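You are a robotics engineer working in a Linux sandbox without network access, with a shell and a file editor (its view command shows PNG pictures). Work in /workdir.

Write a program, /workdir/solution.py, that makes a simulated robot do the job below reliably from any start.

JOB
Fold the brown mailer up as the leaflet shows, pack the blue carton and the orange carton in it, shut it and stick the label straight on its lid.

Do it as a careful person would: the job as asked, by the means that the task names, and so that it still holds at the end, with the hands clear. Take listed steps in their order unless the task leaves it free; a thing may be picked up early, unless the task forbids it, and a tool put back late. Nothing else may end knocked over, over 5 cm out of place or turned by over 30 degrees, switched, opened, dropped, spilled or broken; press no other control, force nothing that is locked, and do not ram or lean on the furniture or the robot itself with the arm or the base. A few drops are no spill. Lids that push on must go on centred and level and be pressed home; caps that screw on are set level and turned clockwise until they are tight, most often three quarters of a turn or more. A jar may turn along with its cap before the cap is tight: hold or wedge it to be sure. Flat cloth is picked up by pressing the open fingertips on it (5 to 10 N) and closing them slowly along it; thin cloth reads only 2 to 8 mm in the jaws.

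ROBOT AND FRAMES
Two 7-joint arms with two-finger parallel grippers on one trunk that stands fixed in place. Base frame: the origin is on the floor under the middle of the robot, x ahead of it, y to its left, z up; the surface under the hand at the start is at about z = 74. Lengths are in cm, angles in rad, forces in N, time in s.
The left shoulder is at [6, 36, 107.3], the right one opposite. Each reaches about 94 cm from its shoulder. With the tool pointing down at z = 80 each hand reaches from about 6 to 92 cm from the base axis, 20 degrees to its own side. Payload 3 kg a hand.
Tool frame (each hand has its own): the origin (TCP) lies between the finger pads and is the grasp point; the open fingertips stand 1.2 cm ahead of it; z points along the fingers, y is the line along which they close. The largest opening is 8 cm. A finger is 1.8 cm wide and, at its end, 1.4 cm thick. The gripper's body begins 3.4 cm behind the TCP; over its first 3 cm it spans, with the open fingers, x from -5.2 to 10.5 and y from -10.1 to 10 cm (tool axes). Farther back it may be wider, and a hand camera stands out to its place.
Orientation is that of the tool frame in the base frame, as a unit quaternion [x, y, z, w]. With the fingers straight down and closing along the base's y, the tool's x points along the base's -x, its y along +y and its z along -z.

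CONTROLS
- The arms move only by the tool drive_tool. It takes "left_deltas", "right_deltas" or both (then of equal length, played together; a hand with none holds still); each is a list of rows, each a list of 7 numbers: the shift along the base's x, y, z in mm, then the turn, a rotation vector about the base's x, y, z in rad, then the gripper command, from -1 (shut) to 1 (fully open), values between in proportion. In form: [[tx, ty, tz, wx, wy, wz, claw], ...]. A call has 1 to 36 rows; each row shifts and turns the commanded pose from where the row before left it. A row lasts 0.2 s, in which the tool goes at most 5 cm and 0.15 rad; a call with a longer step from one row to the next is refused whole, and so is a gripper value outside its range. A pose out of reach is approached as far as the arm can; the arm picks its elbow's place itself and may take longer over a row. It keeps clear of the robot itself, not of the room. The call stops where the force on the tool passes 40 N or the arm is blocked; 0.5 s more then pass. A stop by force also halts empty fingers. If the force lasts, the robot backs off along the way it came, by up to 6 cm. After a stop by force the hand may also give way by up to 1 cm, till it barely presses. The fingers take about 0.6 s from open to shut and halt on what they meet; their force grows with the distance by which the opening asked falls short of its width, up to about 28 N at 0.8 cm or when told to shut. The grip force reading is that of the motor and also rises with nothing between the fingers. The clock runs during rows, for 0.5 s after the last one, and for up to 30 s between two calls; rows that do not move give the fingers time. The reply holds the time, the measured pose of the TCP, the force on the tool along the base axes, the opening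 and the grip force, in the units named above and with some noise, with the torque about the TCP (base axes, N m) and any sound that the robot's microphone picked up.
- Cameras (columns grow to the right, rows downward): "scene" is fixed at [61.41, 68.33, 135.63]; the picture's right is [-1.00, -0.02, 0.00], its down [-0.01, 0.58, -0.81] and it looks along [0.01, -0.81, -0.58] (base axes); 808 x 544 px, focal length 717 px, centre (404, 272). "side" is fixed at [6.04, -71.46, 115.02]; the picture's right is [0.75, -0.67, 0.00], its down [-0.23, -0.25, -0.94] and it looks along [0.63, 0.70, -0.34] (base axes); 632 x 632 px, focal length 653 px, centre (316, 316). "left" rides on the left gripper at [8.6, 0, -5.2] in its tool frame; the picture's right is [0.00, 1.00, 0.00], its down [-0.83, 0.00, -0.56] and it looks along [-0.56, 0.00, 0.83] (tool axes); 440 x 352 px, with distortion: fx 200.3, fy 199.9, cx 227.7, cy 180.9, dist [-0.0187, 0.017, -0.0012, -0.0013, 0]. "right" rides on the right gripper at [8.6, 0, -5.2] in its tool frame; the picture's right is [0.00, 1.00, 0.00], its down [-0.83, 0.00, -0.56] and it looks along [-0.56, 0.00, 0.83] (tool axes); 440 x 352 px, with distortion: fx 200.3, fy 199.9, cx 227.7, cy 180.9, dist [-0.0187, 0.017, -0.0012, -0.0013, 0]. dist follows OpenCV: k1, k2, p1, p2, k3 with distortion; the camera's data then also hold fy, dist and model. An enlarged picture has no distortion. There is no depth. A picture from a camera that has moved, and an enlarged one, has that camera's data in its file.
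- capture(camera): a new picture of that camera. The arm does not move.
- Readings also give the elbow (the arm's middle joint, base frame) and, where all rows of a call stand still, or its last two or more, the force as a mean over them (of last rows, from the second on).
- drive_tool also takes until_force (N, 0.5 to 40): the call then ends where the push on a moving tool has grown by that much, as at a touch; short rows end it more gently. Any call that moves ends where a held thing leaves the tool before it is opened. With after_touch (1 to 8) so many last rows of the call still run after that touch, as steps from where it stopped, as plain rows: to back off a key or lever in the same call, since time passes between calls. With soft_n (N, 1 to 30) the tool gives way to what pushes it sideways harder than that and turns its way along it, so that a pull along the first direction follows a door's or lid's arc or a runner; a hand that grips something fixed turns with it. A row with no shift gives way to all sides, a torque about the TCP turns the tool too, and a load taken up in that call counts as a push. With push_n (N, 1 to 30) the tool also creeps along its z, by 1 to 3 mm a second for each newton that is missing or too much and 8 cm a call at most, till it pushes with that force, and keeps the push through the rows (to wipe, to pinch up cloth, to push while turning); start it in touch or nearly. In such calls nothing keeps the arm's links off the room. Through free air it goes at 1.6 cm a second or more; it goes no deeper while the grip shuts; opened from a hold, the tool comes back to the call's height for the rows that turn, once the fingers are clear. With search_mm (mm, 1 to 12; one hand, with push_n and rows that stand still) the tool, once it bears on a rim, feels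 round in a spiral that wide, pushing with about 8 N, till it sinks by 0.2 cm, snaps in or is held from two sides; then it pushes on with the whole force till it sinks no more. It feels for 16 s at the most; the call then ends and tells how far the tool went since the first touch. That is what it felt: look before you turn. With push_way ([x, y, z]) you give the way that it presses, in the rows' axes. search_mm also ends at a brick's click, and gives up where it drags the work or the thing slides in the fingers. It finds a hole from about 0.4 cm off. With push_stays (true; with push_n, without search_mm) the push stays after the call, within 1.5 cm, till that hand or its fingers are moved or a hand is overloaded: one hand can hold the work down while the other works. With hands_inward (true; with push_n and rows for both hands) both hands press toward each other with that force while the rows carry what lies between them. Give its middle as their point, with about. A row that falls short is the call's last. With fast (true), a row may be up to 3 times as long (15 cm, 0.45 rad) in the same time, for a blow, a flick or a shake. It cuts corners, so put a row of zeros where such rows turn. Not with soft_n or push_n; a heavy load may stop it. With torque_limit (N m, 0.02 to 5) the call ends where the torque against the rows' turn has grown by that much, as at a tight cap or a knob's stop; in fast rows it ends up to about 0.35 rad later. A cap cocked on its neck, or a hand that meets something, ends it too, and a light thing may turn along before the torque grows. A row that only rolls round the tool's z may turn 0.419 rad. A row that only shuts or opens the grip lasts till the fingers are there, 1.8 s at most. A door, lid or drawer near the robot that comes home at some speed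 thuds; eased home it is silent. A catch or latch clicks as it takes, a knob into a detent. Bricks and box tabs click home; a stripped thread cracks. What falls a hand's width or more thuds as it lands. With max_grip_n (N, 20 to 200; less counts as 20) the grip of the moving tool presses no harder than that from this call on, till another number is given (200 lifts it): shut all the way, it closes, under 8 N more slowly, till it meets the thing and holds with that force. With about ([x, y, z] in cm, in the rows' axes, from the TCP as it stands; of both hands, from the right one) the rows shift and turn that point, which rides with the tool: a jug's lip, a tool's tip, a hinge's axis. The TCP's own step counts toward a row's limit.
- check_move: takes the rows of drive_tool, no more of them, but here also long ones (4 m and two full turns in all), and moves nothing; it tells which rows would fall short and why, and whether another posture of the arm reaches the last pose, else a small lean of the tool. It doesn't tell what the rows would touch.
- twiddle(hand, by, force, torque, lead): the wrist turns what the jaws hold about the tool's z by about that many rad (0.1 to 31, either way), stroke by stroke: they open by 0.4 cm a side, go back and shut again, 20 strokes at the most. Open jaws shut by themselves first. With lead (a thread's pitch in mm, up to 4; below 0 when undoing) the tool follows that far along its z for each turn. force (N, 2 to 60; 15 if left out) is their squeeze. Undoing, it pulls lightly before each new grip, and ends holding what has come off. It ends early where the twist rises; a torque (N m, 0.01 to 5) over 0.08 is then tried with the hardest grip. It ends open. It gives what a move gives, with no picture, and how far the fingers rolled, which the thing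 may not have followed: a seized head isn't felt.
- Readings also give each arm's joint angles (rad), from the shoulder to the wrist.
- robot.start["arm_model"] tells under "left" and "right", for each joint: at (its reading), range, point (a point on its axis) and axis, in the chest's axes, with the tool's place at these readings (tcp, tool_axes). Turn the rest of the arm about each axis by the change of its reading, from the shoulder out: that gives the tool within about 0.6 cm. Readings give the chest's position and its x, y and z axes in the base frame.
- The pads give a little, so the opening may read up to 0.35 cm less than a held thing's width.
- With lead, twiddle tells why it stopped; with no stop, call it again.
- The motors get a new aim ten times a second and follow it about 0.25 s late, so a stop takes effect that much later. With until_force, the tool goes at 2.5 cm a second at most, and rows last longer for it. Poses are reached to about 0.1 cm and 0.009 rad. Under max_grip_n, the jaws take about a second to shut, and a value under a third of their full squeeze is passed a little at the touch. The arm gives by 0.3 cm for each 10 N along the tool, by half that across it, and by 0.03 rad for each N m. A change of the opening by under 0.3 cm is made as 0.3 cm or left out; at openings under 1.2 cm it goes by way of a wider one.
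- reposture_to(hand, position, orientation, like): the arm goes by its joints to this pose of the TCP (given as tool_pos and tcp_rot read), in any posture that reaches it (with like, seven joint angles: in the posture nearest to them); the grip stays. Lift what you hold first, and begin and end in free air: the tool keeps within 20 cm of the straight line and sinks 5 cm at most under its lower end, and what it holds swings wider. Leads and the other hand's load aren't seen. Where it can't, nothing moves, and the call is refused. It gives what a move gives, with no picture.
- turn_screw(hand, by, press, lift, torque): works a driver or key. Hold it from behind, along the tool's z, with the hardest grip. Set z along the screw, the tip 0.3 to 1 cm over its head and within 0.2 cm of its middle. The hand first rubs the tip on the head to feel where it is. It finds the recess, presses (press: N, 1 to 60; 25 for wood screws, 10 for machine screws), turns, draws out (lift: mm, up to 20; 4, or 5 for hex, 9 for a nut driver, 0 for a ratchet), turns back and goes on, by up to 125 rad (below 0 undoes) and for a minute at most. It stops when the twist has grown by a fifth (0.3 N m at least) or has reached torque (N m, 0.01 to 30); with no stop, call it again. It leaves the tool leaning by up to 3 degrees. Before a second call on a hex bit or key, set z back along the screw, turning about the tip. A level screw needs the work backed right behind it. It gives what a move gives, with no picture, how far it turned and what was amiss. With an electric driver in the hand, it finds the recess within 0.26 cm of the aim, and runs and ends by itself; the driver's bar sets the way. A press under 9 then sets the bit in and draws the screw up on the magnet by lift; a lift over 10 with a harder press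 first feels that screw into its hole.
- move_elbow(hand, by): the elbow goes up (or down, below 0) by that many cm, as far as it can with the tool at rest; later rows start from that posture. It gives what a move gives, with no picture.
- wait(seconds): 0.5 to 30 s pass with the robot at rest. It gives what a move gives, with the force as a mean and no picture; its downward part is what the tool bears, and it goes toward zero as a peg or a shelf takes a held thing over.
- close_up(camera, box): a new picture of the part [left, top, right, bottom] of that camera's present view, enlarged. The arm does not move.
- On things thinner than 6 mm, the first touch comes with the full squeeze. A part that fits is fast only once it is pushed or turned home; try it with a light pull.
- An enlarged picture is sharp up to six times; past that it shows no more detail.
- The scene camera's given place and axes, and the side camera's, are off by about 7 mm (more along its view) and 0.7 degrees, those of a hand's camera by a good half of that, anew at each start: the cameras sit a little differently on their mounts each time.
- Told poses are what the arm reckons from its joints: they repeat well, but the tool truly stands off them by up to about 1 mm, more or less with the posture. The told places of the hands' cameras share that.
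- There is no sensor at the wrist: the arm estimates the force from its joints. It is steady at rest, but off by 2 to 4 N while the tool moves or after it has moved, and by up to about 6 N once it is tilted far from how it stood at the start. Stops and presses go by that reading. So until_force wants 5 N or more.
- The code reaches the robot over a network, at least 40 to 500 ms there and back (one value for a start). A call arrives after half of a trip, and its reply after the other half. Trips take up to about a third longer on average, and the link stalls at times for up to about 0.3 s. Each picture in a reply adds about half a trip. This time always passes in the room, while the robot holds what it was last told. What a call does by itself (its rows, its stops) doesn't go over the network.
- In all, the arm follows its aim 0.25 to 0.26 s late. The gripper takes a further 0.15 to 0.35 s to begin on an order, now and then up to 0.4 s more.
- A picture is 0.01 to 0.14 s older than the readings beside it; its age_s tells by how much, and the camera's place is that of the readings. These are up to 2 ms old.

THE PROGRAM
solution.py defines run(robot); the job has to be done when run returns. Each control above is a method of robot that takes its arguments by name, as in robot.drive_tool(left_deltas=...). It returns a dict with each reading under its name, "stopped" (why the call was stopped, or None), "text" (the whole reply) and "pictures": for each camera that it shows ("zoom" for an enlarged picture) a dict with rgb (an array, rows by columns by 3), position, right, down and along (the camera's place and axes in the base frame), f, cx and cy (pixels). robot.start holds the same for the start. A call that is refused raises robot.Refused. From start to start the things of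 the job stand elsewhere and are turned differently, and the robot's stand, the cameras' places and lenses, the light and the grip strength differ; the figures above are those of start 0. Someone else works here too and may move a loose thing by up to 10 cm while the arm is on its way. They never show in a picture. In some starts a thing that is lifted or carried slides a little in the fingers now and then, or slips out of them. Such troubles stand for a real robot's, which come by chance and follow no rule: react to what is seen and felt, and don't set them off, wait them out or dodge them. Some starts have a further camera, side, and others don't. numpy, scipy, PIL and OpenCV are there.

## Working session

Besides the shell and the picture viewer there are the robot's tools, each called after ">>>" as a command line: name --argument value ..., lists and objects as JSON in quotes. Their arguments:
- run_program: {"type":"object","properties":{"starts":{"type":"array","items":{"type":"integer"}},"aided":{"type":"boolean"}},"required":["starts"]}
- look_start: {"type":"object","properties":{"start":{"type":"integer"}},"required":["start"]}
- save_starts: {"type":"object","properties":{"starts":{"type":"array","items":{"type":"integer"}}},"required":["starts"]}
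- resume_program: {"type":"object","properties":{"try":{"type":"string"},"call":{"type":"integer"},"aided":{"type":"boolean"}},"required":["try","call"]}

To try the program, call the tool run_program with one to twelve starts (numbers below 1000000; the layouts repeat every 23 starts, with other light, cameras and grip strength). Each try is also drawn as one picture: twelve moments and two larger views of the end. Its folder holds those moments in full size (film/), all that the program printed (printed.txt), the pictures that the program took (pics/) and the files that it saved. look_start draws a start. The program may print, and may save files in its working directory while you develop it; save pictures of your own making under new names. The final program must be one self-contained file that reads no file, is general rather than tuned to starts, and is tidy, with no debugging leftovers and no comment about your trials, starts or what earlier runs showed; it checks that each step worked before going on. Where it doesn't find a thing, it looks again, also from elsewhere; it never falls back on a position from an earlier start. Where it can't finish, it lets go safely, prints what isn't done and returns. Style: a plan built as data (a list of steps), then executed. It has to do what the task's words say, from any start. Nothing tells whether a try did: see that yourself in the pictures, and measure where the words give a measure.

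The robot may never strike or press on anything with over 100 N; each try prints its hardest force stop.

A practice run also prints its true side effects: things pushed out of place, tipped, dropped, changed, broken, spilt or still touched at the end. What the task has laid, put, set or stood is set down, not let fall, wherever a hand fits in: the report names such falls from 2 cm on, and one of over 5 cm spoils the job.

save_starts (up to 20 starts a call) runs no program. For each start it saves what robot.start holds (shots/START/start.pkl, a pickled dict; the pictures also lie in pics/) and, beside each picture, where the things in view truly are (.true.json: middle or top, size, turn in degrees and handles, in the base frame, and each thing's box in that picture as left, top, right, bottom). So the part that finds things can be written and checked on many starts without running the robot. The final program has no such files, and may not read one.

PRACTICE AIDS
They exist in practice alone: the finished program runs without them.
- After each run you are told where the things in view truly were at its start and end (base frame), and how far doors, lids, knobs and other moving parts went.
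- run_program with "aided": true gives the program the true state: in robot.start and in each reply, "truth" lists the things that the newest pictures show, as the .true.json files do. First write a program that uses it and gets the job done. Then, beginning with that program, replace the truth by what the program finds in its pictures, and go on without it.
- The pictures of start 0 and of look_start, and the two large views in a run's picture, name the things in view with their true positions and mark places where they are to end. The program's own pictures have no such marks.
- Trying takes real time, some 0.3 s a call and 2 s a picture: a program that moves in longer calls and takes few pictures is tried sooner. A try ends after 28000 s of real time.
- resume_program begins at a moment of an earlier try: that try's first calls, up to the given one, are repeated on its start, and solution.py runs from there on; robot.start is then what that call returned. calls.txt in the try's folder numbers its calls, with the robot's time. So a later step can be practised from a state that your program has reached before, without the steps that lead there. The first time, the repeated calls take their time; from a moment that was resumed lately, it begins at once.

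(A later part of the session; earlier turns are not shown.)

```bash
cd /workdir; cat src/p8.py
```

```text
# ---------------------------------------------------------------- the job

TABLE_HEIGHT = 74.0
HOME_X = 63.0
CARTON_SLOTS = {"blue": -4.0, "orange": 2.5}
LABEL_X = 3.0
SQUARE_ENOUGH = 62  # the least fold at which an ear or a wing is out of the way
SIDE_CREASES = ("outer", "top", "inner")
TUCKING = ((46, 87), (50, 90), (54, 98), (58, 107), (62, 114), (65, 114), (68, 108), (72, 102))


class Job:
    """What is known of the things on the table, and the actions that fold and pack the mailer."""

    def __init__(self, robot):
        self.robot, self.arms = robot, Arms(robot)
        self.mounts, self.views, self.overviews = {}, [], 0
        self.box, self.cartons, self.label, self.pressed = {}, {}, None, False
        self.table = self.obstacles = self.keep_out = None
        self.places, self.clicks_before, self.swivels = {}, {}, cycle((0, -1))
        self.parked, self.creased, self.locked, self.packed = set(), set(), set(), set()

    # ------------------------------------------------ moving in the mailer's frame

    def move(self, hand, way, other_way=None, **options):
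        """Move one hand, or both, through right-hand poses of the mailer's frame."""
        frame, ways = Frame(**self.box), {hand: way, OTHER[hand]: other_way}
        self.arms.move({hand: [frame.pose(pose.on(hand)) for pose in way]
                        for hand, way in ways.items() if way}, **options)

    def here(self, hand):
        return Frame(**self.box).local_pose(self.arms.aim[hand]).on(hand)

    def go_home(self):
        """Both hands go up, out and to where their cameras see the mailer."""
        middle = Frame(**self.box).point(SPIN_CENTRE)[1] if self.box else 0
        frame, ways = Frame(HOME_X, np.clip(middle, -26, 10), TABLE_HEIGHT, FACING), {}
        for hand in HANDS:
            now = frame.local_pose(self.arms.aim[hand]).on(hand)
            raised = now.level(max(now.at[2], 14))
            ways[hand] = [frame.pose(pose.on(hand))
                          for pose in (raised, raised.shifted(x=max(20 - raised.at[0], 0)), HOME)]
        try:
            self.arms.move(ways, dwell=0.2)
        except Trouble:
            self.let_go()
            for hand in HANDS:
                self.arms.reposture(hand, ways[hand][-1])
            self.arms.move({hand: way[-1:] for hand, way in ways.items()}, dwell=0.2)
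        for hand in HANDS:
            self.arms.settle(hand)
            self.arms.square_elbow(hand)

    def let_go(self):
        """Lower a held carton, open the fingers and draw each low hand back, last the one that holds the card down."""
        for hand, force in list(self.arms.pushes.items()):
            with suppress(Trouble):
                self.arms.press(hand, force, 1)
        self.arms.settle("right")
        if self.holds_carton():
            self.arms.feel("right", self.arms.aim["right"].level(TABLE_HEIGHT + 1), 2.5)
        for hand in sorted(HANDS, key=self.arms.pushes.__contains__):
            self.arms.settle(hand)
            now = self.arms.pose(hand)
            if now.at[2] < TABLE_HEIGHT + 18:
                gap = min(now.gap + 1.5, 8) if now.gap > 0.15 else 0
                with suppress(Trouble):
                    self.arms.move({hand: [now.opened(gap)]}, dwell=0.6)
                    self.arms.move({hand: [Pose(now.at - 8 * now.rot.apply(Z), now.rot, gap)]}, 8)
                self.arms.settle(hand)

    def hold_down(self, hand, pose, force=16):
        self.confirm(hand)
        self.land(hand, pose, force)

    def land(self, hand, pose, force):
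        """Land the open fingertips on the card and keep it pressed to the table."""
        self.move(hand, [pose.shifted(z=0.6)], speed=8)
        self.arms.feel(hand, Frame(**self.box).pose(pose.shifted(z=-0.6).on(hand)))
        self.arms.press(hand, force, 1)

    def take_wall(self, hand, grip, other_way=None):
        """Come from above and in front, and shut the fingers on the front wall."""
        before = grip.shifted(y=-2).opened(6)
        self.move(hand, [before.shifted(x=8, z=12), before.shifted(z=7)], other_way)
        self.confirm(hand)
        self.move(hand, [before, grip.opened(2)], speed=10)
        self.move(hand, [grip], dwell=0.2)
        if not 0.08 < self.arms.pose(hand).gap < 0.7:
            raise Trouble("the front wall is not between the fingers")

    def leave_wall(self, hand):
        grip = self.here(hand).opened(2)
        self.move(hand, [grip], dwell=0.4)
        self.move(hand, [grip.shifted(y=-0.3, z=3.2), grip.shifted(y=-2, z=7)], speed=12)

    # ------------------------------------------------ looking

    def capture(self, camera):
        self.arms.call(self.robot.capture, camera=camera)
        return View(camera, self.arms.reading["pictures"][camera], self.mounts.get(camera, np.zeros(6)))

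    def overview(self):
        """Pictures of the whole table from several places, each time from new ones."""
        views = [self.capture("scene")]
        sway = (0, 8, -8)[self.overviews % 3]
        self.overviews += 1
        for x, y, z, yaw, lean in ((48, 26, 35, 0, 0), (60, 28, 33, 45, 0), (63, 21, 32, 100, 12)):
            self.arms.move({hand: [Pose(vec(x + sway / 2, sway - 5 - s * y, TABLE_HEIGHT + z),
                                        attitude(s * yaw, 0, s * lean), 8)] for hand, s in SIGN.items()},
                           dwell=0.2)
            views += [self.capture(hand) for hand in HANDS]
        return views

    def survey(self):
        """Find the things, the table and what is in the way, and choose where to work."""
        views = self.overview()
        self.box = find_mailer(views, dict(z=TABLE_HEIGHT, yaw=0), 180)
        self.go_home()
        views += [self.capture(hand) for hand in HANDS]
        self.calibrate(views)
        self.table, edge = find_table(views, TABLE_HEIGHT)
        around = self.table & (room_left(footprint(mailer_solids(self.box))) > 1.5)
        self.cartons = {colour: find_carton(views, colour, TABLE_HEIGHT, around) for colour in CARTON_SLOTS}
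        self.label = find_label(views, TABLE_HEIGHT, around)
        cartons = footprint([block(*CARTON)(carton)[0] for carton in self.cartons.values()])
        hidden = around & (from_above(views, "table", TABLE_HEIGHT) == 0) & (room_left(cartons) > 2.5)
        self.obstacles = (ndimage.binary_opening(hidden, iterations=2)
                          | footprint(block(*LABEL, 0)(self.label) + feeder_top(self.label)))
        site, bench, self.keep_out = choose_sites(self.box, edge, self.table, self.obstacles, self.cartons)
        self.places = dict(edge=site, bench=bench, packing=bench, closing=closing_place(site, bench, self.obstacles))

    def calibrate(self, views):
        """Fit the flat mailer, and with it the cameras' mounts, to the pictures."""
        fit, match = fit_outline(views, [view.mask("card") for view in views], mailer_solids, self.box,
                                 dict(x=2, y=2, yaw=4) | mount_errors(views, 0.4), (14, 10, 6, 4, 3, 2, 2))
        if match < 0.5:
            raise Trouble("the mailer's outline is not as expected")
        self.box = {name: fit[name] for name in self.box}
        for view in views:
            view.mount = self.mounts[view.camera] = view.mount + [fit[view.camera, i] for i in range(6)]

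    def look(self):
        """Measure the mailer's place and folds; if it is not found, search the table and look again."""
        loose, fits = [name for name in PANELS if name in self.box and name not in self.locked], []
        for least in (0.52, 0.45, 0.35):
            self.go_home()
            self.views = [self.capture(hand) for hand in HANDS]
            fits.append(track_mailer(self.views, self.box, loose))
            box, match = max(fits, key=lambda fit: fit[1])
            if match > least:
                self.box = box
                return self.note_locks()
            with suppress(Trouble):
                self.box = find_mailer(self.overview(), self.box, 80 if loose else 180, ~self.obstacles)
        raise Trouble("the mailer does not look as it should")

    def note_locks(self):
        """A locked side no longer moves, and with two of them neither do the front and back walls."""
        sides = [side for side in HANDS if self.side_is_locked(side)]
        self.locked = {f"{side} {name}" for side in sides for name in (*SIDE_CREASES, "front ear", "back ear")}
        self.locked |= {"front", "back"} if len(sides) == 2 else set()
        self.box.update(dict.fromkeys(self.locked, 90))

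    def confirm(self, *hands):
        """Make sure, just before a touch, that the mailer is still where it was."""
        box, match = fit_mailer([self.capture(hand) for hand in hands], self.box, ())
        if match < 0.25 or not is_near(box, self.box, 0.9, 0.9, 4):
            raise Trouble("the mailer has moved")

    def is_at(self, place, along=2.2, across=4, turned=8):
        return is_near(self.box, self.places[place], along, across, turned)

    # ------------------------------------------------ cartons

    def room(self):
        return room_left(self.obstacles | raised_panels(self.box))

    def make_room(self, carton):
        """Draw the mailer aside if the carton lies too close to its walls for the hand."""
        if (raised_panels(self.box) & (np.linalg.norm(GRID - [carton["x"], carton["y"]], axis=2) < 11)).any():
            self.places["packing"] = dict(self.places["bench"], y=self.box["y"] + 11)
            self.go_home()
            self.carry("packing")
            self.look()

    def pick(self, colour):
        """Take the carton, looking at it from close above until it is seen to stay; returns the grip."""
        for _ in range(4):
            before = self.cartons[colour]
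            self.make_room(before)
            above = Frame(**before).pose(carton_grip(before, self.room())).opened(8).shifted(z=10)
            self.arms.move({"right": [above.level(self.arms.aim["right"].at[2]), above]}, dwell=0.2)
            carton = self.cartons[colour] = self.find_again(colour)
            if math.hypot(carton["x"] - before["x"], carton["y"] - before["y"]) < 2:
                grip = carton_grip(carton, self.room())
                self.grasp(Frame(**carton).pose(grip), 2.4)
                return grip
            self.arms.move({"right": [self.arms.aim["right"].level(TABLE_HEIGHT + HOME.at[2])]})
        raise Trouble("the carton does not stay in one place")

    def pick_inside(self, colour, grip):
        """Take hold again of a carton that has slipped into the mailer."""
        self.move("right", [grip.shifted(y=-2).level(z).opened(8) for z in (20, 13)], dwell=0.2)
        x, _, _ = find_packed([self.capture("right")], colour, self.box)
        grip = grip.shifted(x=np.clip(x, -3, 3) - grip.at[0])
        self.move("right", [grip.level(8).opened(grip.gap + 1.8)])
        self.grasp(Frame(**self.box).pose(grip), 1.8)

    def grasp(self, pose, play):
        wide, tight = pose.opened(min(pose.gap + play, 8)), pose.opened(pose.gap - 0.8)
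        self.arms.move({"right": [wide.shifted(z=1.8)]}, 12)
        if self.arms.feel("right", wide, 2.5):
            raise Trouble("a finger has landed on the carton")
        self.arms.move({"right": [tight]}, dwell=0.4)
        self.arms.move({"right": [tight.shifted(z=1.5)]}, 10)
        self.check_carton_held()

    def find_again(self, colour):
        """Where the carton is now, seen from the right hand or else in an overview."""
        around = self.table & ~self.obstacles & ~footprint(mailer_solids(self.box))
        try:
            return find_carton([self.capture("right")], colour, TABLE_HEIGHT, around)
        except Trouble:
            self.go_home()
            carton = find_carton(self.overview(), colour, TABLE_HEIGHT, around)
            self.go_home()
            return carton

    def holds_carton(self):
        return self.arms.pose("right").gap > max(self.arms.aim["right"].gap + 0.3, CARTON[0] - 0.5)

    def check_carton_held(self):
        if not self.holds_carton():
            raise Trouble("the carton is not in the fingers")

    def set_down(self, pose):
        self.check_carton_held()
        self.arms.move({"right": [pose.shifted(z=1.2)]}, 8)
        self.check_carton_held()
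        self.arms.feel("right", pose.shifted(z=-0.8))
        landed = self.arms.aim["right"].opened(min(pose.gap + 1.5, 8))
        self.arms.move({"right": [landed]}, dwell=0.4)
        self.arms.move({"right": [landed.shifted(z=2.5)]}, 10)

    def out_of_the_way(self, colour):
        return colour in self.parked or lies_clear(self.cartons[colour], self.keep_out)

    def park(self, colour, grip=None):
        """Put the carton on the nearest free spot that the work does not need."""
        grip, room = grip or self.pick(colour), self.room()
        held = self.arms.aim["right"].shifted(z=1.5)
        place, _ = parking_place(colour, self.cartons, self.keep_out, self.table, room)
        goals = [Frame(**dict(place, yaw=place["yaw"] + turn)).pose(grip).opened(held.gap) for turn in (0, 180)]
        goal = max(goals, key=lambda goal: min(comfort("right", goal, room), 1) - (goal.rot * held.rot.inv()).magnitude() / 9)
        self.arms.move({"right": [held, goal.shifted(z=3)]})
        self.check_carton_held()
        self.cartons[colour] = place
        self.set_down(goal)
        self.parked.add(colour)

    def is_inside(self, colour):
        return area_seen(self.views, colour, self.box, rectangle(-7.5, 7.5, -5, 5), CARD + CARTON[2]) > 5

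    def is_packed(self, colour):
        return colour in self.packed and self.is_inside(colour)

    def fetch(self, colour, goal):
        """Carry the carton low round the lid, then over the side wall to above its goal."""
        grip = self.pick(colour)
        if grip.at[2] < 2 or grip.gap > CARTON[0]:
            self.park(colour, grip)
            raise Trouble("the carton had to be laid out better first")
        held = self.here("right").level(4.8)
        x, y, z = held.at
        self.move("right", [held, held._replace(at=vec(max(x, 25), min(y, 13), z)), goal._replace(at=vec(25, -3, z))])
        self.check_carton_held()
        self.confirm("left")
        self.move("right", [goal._replace(at=vec(20, -2, 8.7)), goal.shifted(y=-1.2).level(8.7), goal.level(7)])

    def pack(self, colour):
        """Lower the carton in where the fingers have room, and push it on to its place."""
        slot = CARTON_SLOTS[colour]
        goal = Pose(vec(np.clip(slot, -2.5, 2.5), -0.2, 2 + CARD), stance(), CARTON[0] - 0.8)
        if self.is_inside(colour):
            self.pick_inside(colour, goal.opened(CARTON[0]))
        else:
            self.fetch(colour, goal)
        self.set_down(Frame(**self.box).pose(goal))
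        self.packed.add(colour)
        if slot < goal.at[0]:
            pusher = goal.opened(0).shifted(x=4.3, z=0.2)
            self.move("right", [pusher.shifted(z=2.5), pusher, pusher.shifted(x=slot + 3.65 - pusher.at[0]),
                                pusher.shifted(x=-1.5)], speed=8)
< truncated lines 296-352 >
...fted(z=9)], speed=15)
        self.move("left", [ON_FLOOR.shifted(z=2.2)], speed=10)
        self.arms.feel("left", Frame(**self.box).pose(ON_FLOOR.shifted(z=-0.6).on("left")))
        self.arms.press("left", 16, 1.4)
        self.move("right", [*map(behind_lid, steps(26, 92, 9))], speed=10, dwell=2)
        self.move("right", [*map(behind_lid, steps(92, 36, 10)), behind_lid(34).shifted(x=8)], speed=12)
        self.arms.ease_off("left")

    def fold_back(self):
        """Bend the back wall over by the lid and press it down, so that it springs back to upright."""
        first = max(self.box["back"] + self.box.get("lid", 0) / 2 - 14, 28)
        start = behind_lid(first)
        self.move("left", [ON_FLAP.shifted(z=10), ON_FLAP.shifted(z=5)],
                  [Pose(vec(26, 12, 18), stance(), 0), start.shifted(9, 0, 2)])
        self.hold_down("left", ON_FLAP, 20)
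        self.box.update({"back": 86, "left back ear": -15, "right back ear": -15})
        self.move("right", [start.shifted(x=5), *map(behind_lid, steps(first, 145, 8))], speed=9)
        self.move("right", [*map(over_back_wall, (143, 151, 160))], speed=3, dwell=7)
        self.creased.add("back")
        self.move("right", [over_back_wall(140), *map(behind_lid, steps(130, 68, 10)), behind_lid(66).shifted(9, 0, 2)],
                  speed=12)
        self.arms.ease_off("left")

    def carry(self, place):
        """Draw the mailer to one of its places by the front wall."""
        hand, grip = "right" if self.box["y"] > -17 else "left", wall_grip(3, self.box["front"])
        self.take_wall(hand, grip)
        self.move(hand, [grip.shifted(z=0.3)], speed=5)
        self.box.update(self.places[place])
        self.move(hand, [grip.shifted(z=0.3), grip], speed=10, spin=20)
        self.leave_wall(hand)

    def fold_ears(self, hand):
        """Sweep this side's ears inward, well past square, while the other hand holds its flap."""
        self.arms.reposture(hand, self.arms.aim[hand], swivel=1)
        self.move(OTHER[hand], [ON_FLAP.shifted(z=10), ON_FLAP.shifted(z=5)])
        self.hold_down(OTHER[hand], ON_FLAP)
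        if self.box[f"{hand} back ear"] <= SQUARE_ENOUGH:
            self.sweep_back_ear(hand)
        self.sweep_front_ear(hand)
        self.arms.ease_off(OTHER[hand])

    def sweep_back_ear(self, hand):
        if self.box["back"] > 81:
            self.nudge_lid(hand, -1, 25)
        self.box.update({"back": 79, f"{hand} back ear": 86})
        ear = partial(on_ear, 1, wall=79)
        start, rest = ear(-30), ear(78)
        self.move(hand, [start.shifted(5, 0, 14), start.shifted(4, 0, 7)])
        self.move(hand, [start.shifted(x=4), start.shifted(x=2), start], speed=12)
        self.move(hand, [*map(ear, steps(-12.5, 150, 12.5))], speed=6, dwell=5)
        self.move(hand, [*map(ear, steps(150, 78, 18)), rest.shifted(0, -0.5, 2), rest.shifted(1, -1.5, 7)], speed=12)

    def sweep_front_ear(self, hand):
        self.box[f"{hand} front ear"] = 86
        ear = partial(on_ear, -1, wall=np.clip(self.box["front"], 78, 88))
        start = ear(-28)
        self.move(hand, [start.shifted(0, -1, 8), start.shifted(y=-1), start])
        self.move(hand, [*map(ear, steps(-28, 145, 12))], speed=7, dwell=5)
        self.move(hand, [*map(ear, steps(145, 70, 18)), ear(70).shifted(z=8)], speed=12)

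    def side_turn(self, hand):
        """How far the side flap's three creases are folded in all."""
        return sum(self.box.get(f"{hand} {name}", 0) for name in SIDE_CREASES)

    def has_clicked(self, hand):
        return self.arms.clicks > self.clicks_before.get(hand, math.inf)

    def side_is_locked(self, hand):
        return self.has_clicked(hand) and self.side_turn(hand) > 240

    def fold_side(self, hand):
        """Fold the side flap over the ears, roll its inner wall down and lock it."""
        outer, turn = self.box.get(f"{hand} outer", 0), self.side_turn(hand)
        self.take_wall(OTHER[hand], SIDE_GRIP)
        if turn < 240:
            self.clicks_before[hand] = self.arms.clicks
            if self.side_is_locked(OTHER[hand]) or self.box.get("lid", 0) > 2:
                self.nudge_lid(hand, -1, 38)
            else:
                self.nudge_lid(hand, 1, 20)
        self.box.update({f"{hand} {name}": 90 for name in SIDE_CREASES})
        if turn < 100:
            self.hook_flap(hand, (outer + turn) / 2)
        if turn < 240:
            start = flap_roll(80)
            self.move(hand, [start.shifted(4, 0, 4), start.shifted(4, 0, -1.2), start.shifted(-2, 0, -0.5),
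                             *map(flap_roll, steps(115, 150, 12))], speed=12)
            self.move(hand, [flap_roll(turn) for turn in steps(150, 240, 7)], speed=5)
        else:
            self.move(hand, [astride_side(8.3, 0, 4).level(12), astride_side(8.3, 0, 4)], speed=12)
        self.lock_side(hand)

    def nudge_lid(self, hand, way, lean):
        """Push the lid forward, which rights the back wall, or backward, out of a flap's way."""
        start = lid_nudge(way, -20).shifted(y=3 * way)
        self.move(hand, [start.shifted(10, 0, 4), start.shifted(8, 0, 2), start])
        self.move(hand, [lid_nudge(way, angle) for angle in steps(-20, lean, 12)], speed=8, dwell=2)
        self.move(hand, [lid_nudge(way, angle) for angle in steps(lean, -15, 18)]
                  + [lid_nudge(way, -15).shifted(10, 0, 2)], speed=14)

    def hook_flap(self, hand, first):
        """Tilt the mailer to get a finger under the side flap, and bend the flap over the ears."""
        tilt, pivot = max(14 - first, 0), 9 if self.side_is_locked(OTHER[hand]) else 20

        def finger(turn, angle):
            return flap_hook(turn).turned(about(Y, -angle), -pivot * X)

        def holder(angle):
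            return SIDE_GRIP.turned(about(Y, angle), pivot * X)

        start = finger(first, tilt)
        self.move(hand, [start.shifted(4, 0, 7), start.shifted(4, 0, 2)])
        self.move(hand, [start.shifted(4, 0, -0.5)], [holder(angle) for angle in steps(0, tilt, 5)], speed=8, dwell=0.4)
        self.move(hand, [start.shifted(z=-0.5), start], speed=8)
        shares = steps(0, 1, 0.15)[1:]
        self.move(hand, [finger(first + 55 * share, tilt * (1 - share)) for share in shares],
                  [holder(tilt * (1 - share)) for share in shares], speed=6)
        self.move(hand, [flap_hook(turn) for turn in steps(first + 55, 190, 11)], speed=7, dwell=2)
        self.move(hand, [*map(flap_hook, steps(190, 100, 18)), flap_hook(100).shifted(2, 0, 3.5)], speed=12)

    def lock_side(self, hand):
        """Press the doubled wall's tabs home; if they do not click, again with the back wall righted."""
        holder = OTHER[hand]
        self.press_side(hand)
        if not self.has_clicked(hand):
            self.leave_wall(holder)
            start = lid_nudge(1, -20).shifted(y=3)
            self.move(holder, [start.shifted(9, -8, 4), start.shifted(8, 0, 2), start])
            self.move(holder, [lid_nudge(1, angle) for angle in steps(-20, 14, 12)], speed=6)
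            self.press_side(hand)
            self.move(holder, [lid_nudge(1, -15), lid_nudge(1, -15).shifted(10, 0, 2)], speed=12)
        self.move(hand, [self.here(hand).opened(7)], dwell=0.6)
        self.move(hand, [astride_side(8.5, 0, 7).level(10)], speed=12)
        if self.here(holder).at[2] < 6:
            self.leave_wall(holder)

    def press_side(self, hand):
        """Squeeze the doubled wall while rocking it, then press it down with the palm, at last with a loose grip."""
        self.move(hand, [astride_side(8.05, -2, 2.3)], speed=3, dwell=0.2)
        with suppress(Trouble):
            self.move(hand, [astride_side(8.2, 3, 1.2), astride_side(8.4, 7, 0.5), astride_side(8.5, 12, 0.3),
                             astride_side(8.5, 0, 0.3)], speed=1, spin=9)
        for gap in (0.7, 1.4):
            self.move(hand, [astride_side(8.5, 0, gap)], speed=3, spin=20, dwell=0.4)
            self.arms.press(hand, 28, 2.4)
            self.arms.ease_off(hand, 0.7)
            if not self.has_clicked(hand):
                break

    def fold_wing(self, hand):
        """Sweep the wing forward and squeeze it against the lid."""
        start = on_wing(-25)
        self.take_wall(OTHER[hand], wall_grip(3),
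                       [Pose(vec(27, 6, 22), stance(0, 20), 7), start.shifted(8, 0, 6)])
        self.box[f"{hand} wing"] = 85
        self.move(hand, [start.shifted(x=4), start], speed=12)
        self.move(hand, [on_wing(fold) for fold in steps(0, 135, 15)], speed=8)
        self.move(hand, [wing_squeeze(3.6), wing_squeeze(1.9)], speed=5, dwell=1.6)
        self.move(hand, [on_wing(130), on_wing(100), on_wing(70), on_wing(70).shifted(x=3)], speed=10)
        self.move(hand, [self.here(hand).shifted(x=10)], speed=15)
        self.leave_wall(OTHER[hand])

    def kink_tuck(self):
        """Take the tuck flap deep between the fingers and bend it forward."""
        fold = self.box.get("tuck", 0)
        start = tuck_grip(self.box.get("lid", 0), fold)
        self.move("left", [start.opened(8).shifted(x=10, z=7), start.opened(8).shifted(z=7)])
        self.confirm("left")
        self.box.update(lid=0, tuck=25)
        self.move("left", [start.opened(8)], speed=8)
        self.move("left", [start], dwell=0.2)
        self.move("left", [tuck_grip(-2, angle).shifted(z=-0.3) for angle in steps(fold, 52, 9)],
                  speed=4, spin=20, dwell=2)
        self.move("left", [tuck_grip(-2, 40), tuck_grip(-2, 28)], speed=6)
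        self.move("left", [tuck_grip(-2, 28).opened(8)], dwell=0.6)
        self.move("left", [tuck_grip(-2, 28).opened(8).shifted(y=-1.5, z=7)], speed=12)

    def fold_tuck(self):
        """Fold the kinked tuck flap down with the palm."""
        fold = self.box["tuck"]
        start = on_tuck_edge(self.box.get("lid", 0), fold).shifted(z=0.6)
        self.move("left", [start.shifted(x=10, z=6), start.shifted(z=6)])
        self.confirm("left")
        self.box.update(lid=2, tuck=48)
        self.move("left", [start], speed=8)
        self.move("left", [on_tuck_edge(4, angle) for angle in steps(fold + 10, 90, 9)], speed=3, dwell=1.6)
        self.move("left", [*(on_tuck_edge(4, angle) for angle in (75, 60, 45)), on_tuck_edge(4, 45).shifted(z=7)],
                  speed=10)

    def shut_lid(self):
        """Steer the tuck flap in behind the front wall, against a backstop, and press the lid home."""
        lid, fold = self.box["lid"], self.box["tuck"] - 3
        marks = [(lid + 12 * share ** 1.5, fold + (84 - fold) * share) for share in steps(0, 1, 0.34)]
        marks += [(angle, 85) for angle in range(18, 43, 6) if angle > lid + 14]
        way = [steer(*mark, np.interp(mark[0], [0, 30], [10, 20])) for mark in marks]
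        self.move("left", [way[0].shifted(8, 0.5, 5), way[0].shifted(0, 0.5, 4.2)],
                  [Pose(vec(26, 10, 18), stance(0, 20), 0), BACKSTOP.shifted(8, 3, 3), BACKSTOP.shifted(1, 2, 0)])
        self.confirm("left")
        self.box.update(lid=90, tuck=90)
        self.move("left", way, [BACKSTOP.shifted(1, 2, 0)] * min(len(way) - 1, 4) + [BACKSTOP], speed=6)
        self.move("left", [steer(angle, tuck) for angle, tuck in TUCKING if angle > marks[-1][0]], speed=3.5)
        self.move("left", [lid_push(lid) for lid in (72, 76, 80, 85, 89)], speed=5)
        self.move("left", [lid_push(89).level(12)], [BACKSTOP.shifted(1, 2, 0), BACKSTOP.shifted(10, 3, 6)], speed=10)
        thumb = Pose(vec(-1, -3.5, 6.65), stance(90), 0)
        self.move("left", [thumb.level(10), thumb], speed=6, dwell=2)

    # ------------------------------------------------ the label

    def label_is_on(self):
        return all(area_seen([view], "white", self.box, rectangle(-1, 7, -5, 5), LID_HINGE[2]) > 22
                   for view in self.views)

    def see_label(self):
        """Look at the feeder from close above; tells whether the label lies on it."""
        above = Pose(vec(-2, -3, 14), about(X, 14) * stance(-90), 8)
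        self.arms.move({"left": [Frame(**self.label).pose(above)]}, dwell=0.4)
        label = find_label_near(self.capture("left"), self.label)
        self.label = label or self.label
        return label is not None

    def take_label(self):
        """Pinch the label's overhanging end and peel it off its feeder."""
        if not self.see_label():
            self.go_home()
            self.label = find_label(self.overview(), TABLE_HEIGHT, self.table & ~raised_panels(self.box))
            self.go_home()
            if not self.see_label():
                raise Trouble("there is no label on the feeder")
        self.arms.reposture("left", self.arms.aim["left"], next(self.swivels))
        frame, before, pinched = Frame(**self.label), label_pinch(-12), label_pinch(58, shut=True)
        for way, speed in (([before.shifted(y=-5, z=8), before.shifted(y=-5)], 22), ([before], 5),
                           ([*map(label_pinch, steps(10, 58, 8))], 1), ([pinched], 2)):
            self.arms.move({"left": [*map(frame.pose, way)]}, speed, dwell=0.2)
        self.arms.kept_shut = "left"
        self.arms.move({"left": [frame.pose(pinched.shifted(y=y, z=z)) for y, z in ((-0.4, 2.5), (-1.4, 5.5), (-3.4, 8.5))]}, 3)
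        if self.see_label():
            self.arms.kept_shut = None
            raise Trouble("the label is still on its feeder")

    def lay_label(self):
        """Lay the label from its free end, hold that end down and let go."""
        if not self.arms.kept_shut:
            self.take_label()
        start, laid = label_laying(0, -LABEL_X), label_laying(1, -LABEL_X)
        hold = dab(LABEL_X, 2.7, about(Z, 46) * stance(90, out=54))
        self.move("left", [Pose(vec(0, -3, 21), stance(90), 0), start.shifted(z=6)], [hold.shifted(16, 6, 10)])
        self.confirm("left", "right")
        self.move("left", [start.shifted(z=1)], speed=8)
        self.move("left", [start, laid], speed=3)
        self.move("right", [hold.shifted(6, 4, 4), hold.shifted(1, 1, 1)])
        self.move("right", [hold.shifted(z=0.4), hold.shifted(z=-0.25)], speed=2, dwell=0.6)
        opened, self.arms.kept_shut = laid.shifted(0, 0.55, 0.45).opened(1.4), None
        self.move("left", [opened], speed=2, dwell=0.6)
        self.move("left", [opened.shifted(y=-4)], speed=2)
        self.move("left", [opened.shifted(0, -8, 5), HOME.opened(0)], speed=15)
        self.move("right", [hold.shifted(z=1.5), hold.shifted(6, 4, 6)], speed=10)

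    def press_label(self):
        """Dab the label down all over."""
        spots = [dab(LABEL_X + x, y) for x, y in ((0, 0), (-1.3, -2.2), (1.3, -2.2), (1.3, 2.2), (-1.3, 2.2))]
        self.move("right", [spots[0].shifted(z=9)])
        self.confirm("right")
        for spot in spots:
            self.move("right", [spot.shifted(z=0.8)], speed=10)
            self.arms.feel("right", Frame(**self.box).pose(spot.shifted(z=-0.5)))
            self.arms.ease_off("right", 1.2)
        self.pressed = True
```

```bash
cd /workdir; sed -n 292,356p src/p8.py; cat src/p9.py; cat src/p5.py
```

```text
        if slot < goal.at[0]:
            pusher = goal.opened(0).shifted(x=4.3, z=0.2)
            self.move("right", [pusher.shifted(z=2.5), pusher, pusher.shifted(x=slot + 3.65 - pusher.at[0]),
                                pusher.shifted(x=-1.5)], speed=8)
        self.move("right", [self.here("right").level(8), goal.shifted(y=-2).level(14).opened(8)])

    # ------------------------------------------------ the folds

    def slide(self):
        """Cage the flat mailer between two fingertips and slide it toward the table's edge."""
        cage, route = choose_slide(self.box, self.places["edge"], room_left(self.obstacles))

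        def poses(states, slack):
            holds = {hand: in_nook(states, *hold, slack) for hand, hold in cage.items()}
            return {hand: [hold._replace(at=at) for at in hold.at] for hand, hold in holds.items()}

        for hand in set(HANDS) - set(cage):
            self.arms.move({hand: [Pose(vec(45, -40 * SIGN[hand], TABLE_HEIGHT + 32), attitude(45 * SIGN[hand]), 8)]})
        self.arms.move({hand: [pose.shifted(z=17), pose.shifted(z=9)] for hand, (pose,) in poses(route[:1], 0.9).items()})
        self.confirm(*cage)
        landing = poses([self.box], 0.9)
        self.arms.move({hand: [pose.shifted(z=0.55)] for hand, (pose,) in landing.items()}, 12)
        rises = {}
        for hand, (pose,) in landing.items():
            self.arms.feel(hand, pose.shifted(z=-0.55), 0.6)
            rises[hand] = max(self.arms.pose(hand).at[2] - pose.at[2], 0.04) + SOLE_CLEARANCE
            self.arms.move({hand: [pose.shifted(z=rises[hand])]})
        if max(rises.values()) > 0.8 * CARD + SOLE_CLEARANCE:
            raise Trouble("a finger has landed on the mailer")
        self.arms.move({hand: [pose.shifted(z=rises[hand]) for pose in way + poses(route[-1:], 0.7)[hand]]
                        for hand, way in poses(route, 0.2).items()}, 8)
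        self.box.update(route[-1])

    def fold_front(self):
        """Fold the overhanging front wall well past upright, so that it springs back to upright."""
        hand, fold = "right" if self.box["y"] > 0 else "left", self.box.get("front", 0)
        rest, start = on_card(1.5, 1.5, stance(180, back=26)), ramp(fold - 12)
        self.move(hand, [start.shifted(10, -6, 16), start.shifted(0, -6, 10)],
                  [rest.shifted(10, 0, 14), rest.shifted(z=5)])
        self.hold_down(OTHER[hand], rest, 20)
        self.move(hand, [start.shifted(y=-4), start], speed=15)
        self.box.update({"front": 85, "left front ear": -15, "right front ear": -15})
        self.move(hand, [*map(ramp, steps(fold, 140, 10))], speed=3)
        self.arms.press(hand, 24, 7)
        self.creased.add("front")
        self.arms.ease_off(hand, 1.5)
        self.move(hand, [self.here(hand).shifted(0, -1.5, 1.5), ramp(80).shifted(0, -3, 6)], speed=12)
        self.arms.ease_off(OTHER[hand])

    def raise_back(self):
        """Tilt the mailer by its front wall, get a finger under the lid, and raise the back wall."""
        grip, start = wall_grip(3, self.box["front"]), behind_lid(26)
        self.take_wall("left", grip, [Pose(vec(25, 14, 16), stance(), 0), start.shifted(7, 0, 4)])
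        self.move("left", [grip.turned(about(Y, tilt), 20 * X) for tilt in (6, 12, 17)],
                  [start.shifted(x=6)], speed=8, dwell=0.4)
        self.box.update({"back": 42, "lid": 5, "left wing": 0, "right wing": 5})
        self.move("right", [start], speed=8)
        resting = grip.turned(about(X, 13), vec(0, -FLOOR_EDGE, -0.2))
        self.move("left", [resting], speed=5, dwell=0.2)
        self.move("left", [resting.opened(3)], dwell=0.4)
        self.move("left", [resting.opened(3).shifted(y=-1.5).level(10), ON_FLOOR.shifted(z=9)], speed=15)
        self.move("left", [ON_FLOOR.shifted(z=2.2)], speed=10)
        self.arms.feel("left", Frame(**self.box).pose(ON_FLOOR.shifted(z=-0.6).on("left")))
        self.arms.press("left", 16, 1.4)
        self.move("right", [*map(behind_lid, steps(26, 92, 9))], speed=10, dwell=2)

# ---------------------------------------------------------------- the plan

Step = namedtuple("Step", "title action done place tries", defaults=(None, 3))


def make_plan(job):
    """The steps in their order: the action, the test that it has been achieved, and the mailer's place for it."""
    def folded(least, *panels):
        return lambda: all(job.box.get(panel, 0) > least for panel in panels)

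    def stands(wall):
        return lambda: wall in job.creased and job.box[wall] > 78

    plan = [Step("find the things", job.survey, lambda: bool(job.places))]
    plan += [Step(f"move the {colour} carton aside", partial(job.park, colour), partial(job.out_of_the_way, colour),
                  tries=5) for colour in CARTON_SLOTS]
    plan += [
        Step("slide the mailer to the table's edge", job.slide, partial(job.is_at, "edge", 0.9, 2.5, 4.5), tries=12),
        Step("fold the front wall up", job.fold_front, stands("front")),
        Step("raise the back wall", job.raise_back, folded(28, "back")),
        Step("fold the back wall up", job.fold_back, stands("back")),
        Step("draw the mailer to the bench", partial(job.carry, "bench"), partial(job.is_at, "bench", 1.2, 3, 5)),
    ]
    plan += [Step(f"fold the {side} ears in", partial(job.fold_ears, side),
                  folded(SQUARE_ENOUGH, f"{side} front ear", f"{side} back ear"), "bench") for side in HANDS[::-1]]
    plan += [Step(f"fold and lock the {side} side", partial(job.fold_side, side),
                  partial(job.side_is_locked, side), "bench") for side in HANDS]
    plan += [Step(f"pack the {colour} carton", partial(job.pack, colour), partial(job.is_packed, colour), "packing", 6)
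             for colour in CARTON_SLOTS]
    plan += [Step(f"fold the {side} wing", partial(job.fold_wing, side), folded(SQUARE_ENOUGH, f"{side} wing"),
                  "bench") for side in HANDS]
    plan += [
        Step("draw the mailer to the middle", partial(job.carry, "closing"), partial(job.is_at, "closing", 2, 2.5, 7)),
        Step("kink the tuck flap", job.kink_tuck, folded(17, "tuck"), "closing"),
        Step("fold the tuck flap", job.fold_tuck, folded(38, "tuck"), "closing"),
        Step("shut the lid", job.shut_lid, folded(82, "lid")),
        Step("lay the label on the lid", job.lay_label, job.label_is_on),
        Step("press the label on", job.press_label, lambda: job.pressed and job.label_is_on()),
    ]
    return plan


def carry_out(job, step):
    """Try a step until it is seen to be achieved."""
    for _ in range(step.tries):
        if step.done():
            return
        try:
            if step.place and not job.is_at(step.place):
                job.carry(step.place)
                job.look()
            step.action()
        except Trouble as trouble:
            print(f"Could not {step.title} this time: {trouble}.")
            job.let_go()
        if job.box:
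            job.look()
    if not step.done():
        raise Trouble("every try has failed")


def run(robot):
    job = Job(robot)
    plan = make_plan(job)
    for number, step in enumerate(plan):
        try:
            carry_out(job, step)
        except Trouble as trouble:
            print(f"Stopped: {trouble}. Not done: {'; '.join(step.title for step in plan[number:])}.")
            with suppress(Trouble):
                job.let_go()
            return
    print("The mailer is folded, packed, shut and labelled.")

# ---------------------------------------------------------------- the arms

ROW_TIME = 0.2
ROWS_PER_CALL = 36
SWIVEL = vec(0.75, 0, -1, 0, 0.35, 0.15, -0.2)  # joint turns that take the elbow inward, the tool at rest


def shoulder(hand):
    return vec(6, -36 * SIGN[hand])


def spare_reach(hand, pose):
    """How much farther from the shoulder the wrist could go."""
    x, y, z = pose.rot.inv().apply(vec(*shoulder(hand), 107.3) - pose.at).T
    return 71.9 - np.hypot(np.hypot(x, y) - 8.8, z + 21)


def blend(hand, first, last, share):
    """A pose on the way between two poses; the fingers take their last opening at once."""
    start, end = yaw_and_lean(hand, first.rot), yaw_and_lean(hand, last.rot)
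    return Pose(first.at + (last.at - first.at) * share,
                attitude(*(start + (end - start) * share)), last.gap)


def duration(hand, first, last, speed, spin):
    turns = [blend(hand, first, last, share).rot for share in np.linspace(0, 1, 7)]
    sharpest = max((b * a.inv()).magnitude() for a, b in zip(turns, turns[1:]))
    return max(np.linalg.norm(last.at - first.at) / speed, math.degrees(sharpest) * 6 / spin)


def row(first, last):
    shift, turn = (last.at - first.at) * 10, (last.rot * first.rot.inv()).as_rotvec()
    return [float(value) for value in (*shift, *turn, np.clip(last.gap / 4 - 1, -1, 1))]


class Arms:
    """Takes the hands through poses of the base frame and keeps the newest readings."""

    def __init__(self, robot):
        self.robot, self.reading, self.clicks = robot, robot.start, 0
        self.aim = {hand: self.pose(hand) for hand in HANDS}
        self.kept_shut, self.pushes = None, {}

    def pose(self, hand):
        return Pose(vec(*self.reading[f"{hand}_tool_pos"]),
                    Rotation.from_quat(self.reading[f"{hand}_tcp_rot"]),
                    self.reading[f"{hand}_grip_width"])

    def settle(self, hand):
        """Count the next rows from where the hand really is."""
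        self.aim[hand] = self.pose(hand).opened(self.aim[hand].gap)

    def call(self, control, **arguments):
        """Run one control; returns why it ended early, if it did."""
        try:
            reply = control(**arguments)
        except self.robot.Refused as refusal:
            raise Trouble(f"the robot refused: {refusal}") from None
        self.reading = {**self.reading, **reply}
        self.clicks += str(reply.get("heard")).count("click")
        return reply["stopped"] or ("a pose is out of reach" if "out of reach" in reply["text"] else None)

    def move(self, ways, speed=22, spin=42, dwell=0, **options):
        """Take each hand through its list of poses, the hands keeping step with each other."""
        ways = {hand: [pose.opened(0) for pose in way] if hand == self.kept_shut else way
                for hand, way in ways.items()}
        track = [{hand: self.aim[hand] for hand in ways}]
        self.pushes = {hand: force for hand, force in self.pushes.items() if hand not in ways}
        for index in range(max(map(len, ways.values()))):
            legs = {hand: (hand, track[-1][hand], way[min(index, len(way) - 1)])
                    for hand, way in ways.items()}
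            seconds = max(duration(*leg, speed, spin) for leg in legs.values())
            track += [{hand: blend(*leg, share) for hand, leg in legs.items()}
                      for share in steps(0, 1, ROW_TIME / max(seconds, 1e-3))[1:]]
        track += track[-1:] * round(dwell / ROW_TIME)
        for first in range(0, len(track) - 1, ROWS_PER_CALL):
            part = track[first:first + ROWS_PER_CALL + 1]
            rows = {f"{hand}_deltas": [row(a[hand], b[hand]) for a, b in zip(part, part[1:])]
                    for hand in ways}
            stop = self.call(self.robot.drive_tool, **rows, **options)
            self.aim.update(part[-1])
            if stop:
                for hand in ways:
                    self.settle(hand)
                if "left the tool" not in stop:
                    raise Trouble(stop)
                rest = track[first + int(re.search(r"row (\d+)", stop)[1]):]
                self.move({hand: [poses[hand] for poses in rest] for hand in ways},
                          speed, spin, **options)
                return

    def feel(self, hand, goal, speed=1.5):
        """Move toward the goal until the hand meets something; tells whether it did."""
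        try:
            self.move({hand: [goal]}, speed, until_force=6)
        except Trouble:
            return True
        self.settle(hand)
        return False

    def press(self, hand, force, seconds):
        """Push down with this force, and keep pushing after the call."""
        rows = [row(self.aim[hand], self.aim[hand])] * min(round(seconds / ROW_TIME), ROWS_PER_CALL)
        stop = self.call(self.robot.drive_tool, **{f"{hand}_deltas": rows}, push_n=force,
                         push_way=[0, 0, -1], push_stays=True)
        self.settle(hand)
        if stop:
            raise Trouble(stop)
        self.pushes[hand] = force

    def ease_off(self, hand, rise=2.5):
        """End a push by lifting the hand."""
        self.move({hand: [self.aim[hand].shifted(z=rise)]}, 10, dwell=0.2)
        self.settle(hand)

    def square_elbow(self, hand):
        """Bring the elbow back over the line from shoulder to hand, if it has drifted."""
        if abs(self.reading[f"{hand}_joint angles"][2]) > 0.45:
            self.reposture(hand, self.aim[hand])

    def reposture(self, hand, pose, swivel=0):
        """Try to take the pose with the elbow over the line from shoulder to hand, or swivelled inward from there."""
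        out = pose.at[:2] - shoulder(hand)
        bearing = math.atan2(out[1], out[0])
        roll = bearing - math.radians(yaw_and_lean(hand, pose.rot)[0])
        like = vec(SIGN[hand] * bearing, 0.3, 0, 2.1, 0.5, 0.8, SIGN[hand] * roll) + swivel * SWIVEL
        with suppress(Trouble):
            self.call(self.robot.reposture_to, hand=hand, position=pose.at.tolist(),
                      orientation=pose.rot.as_quat().tolist(), like=like.tolist())
        self.settle(hand)
```

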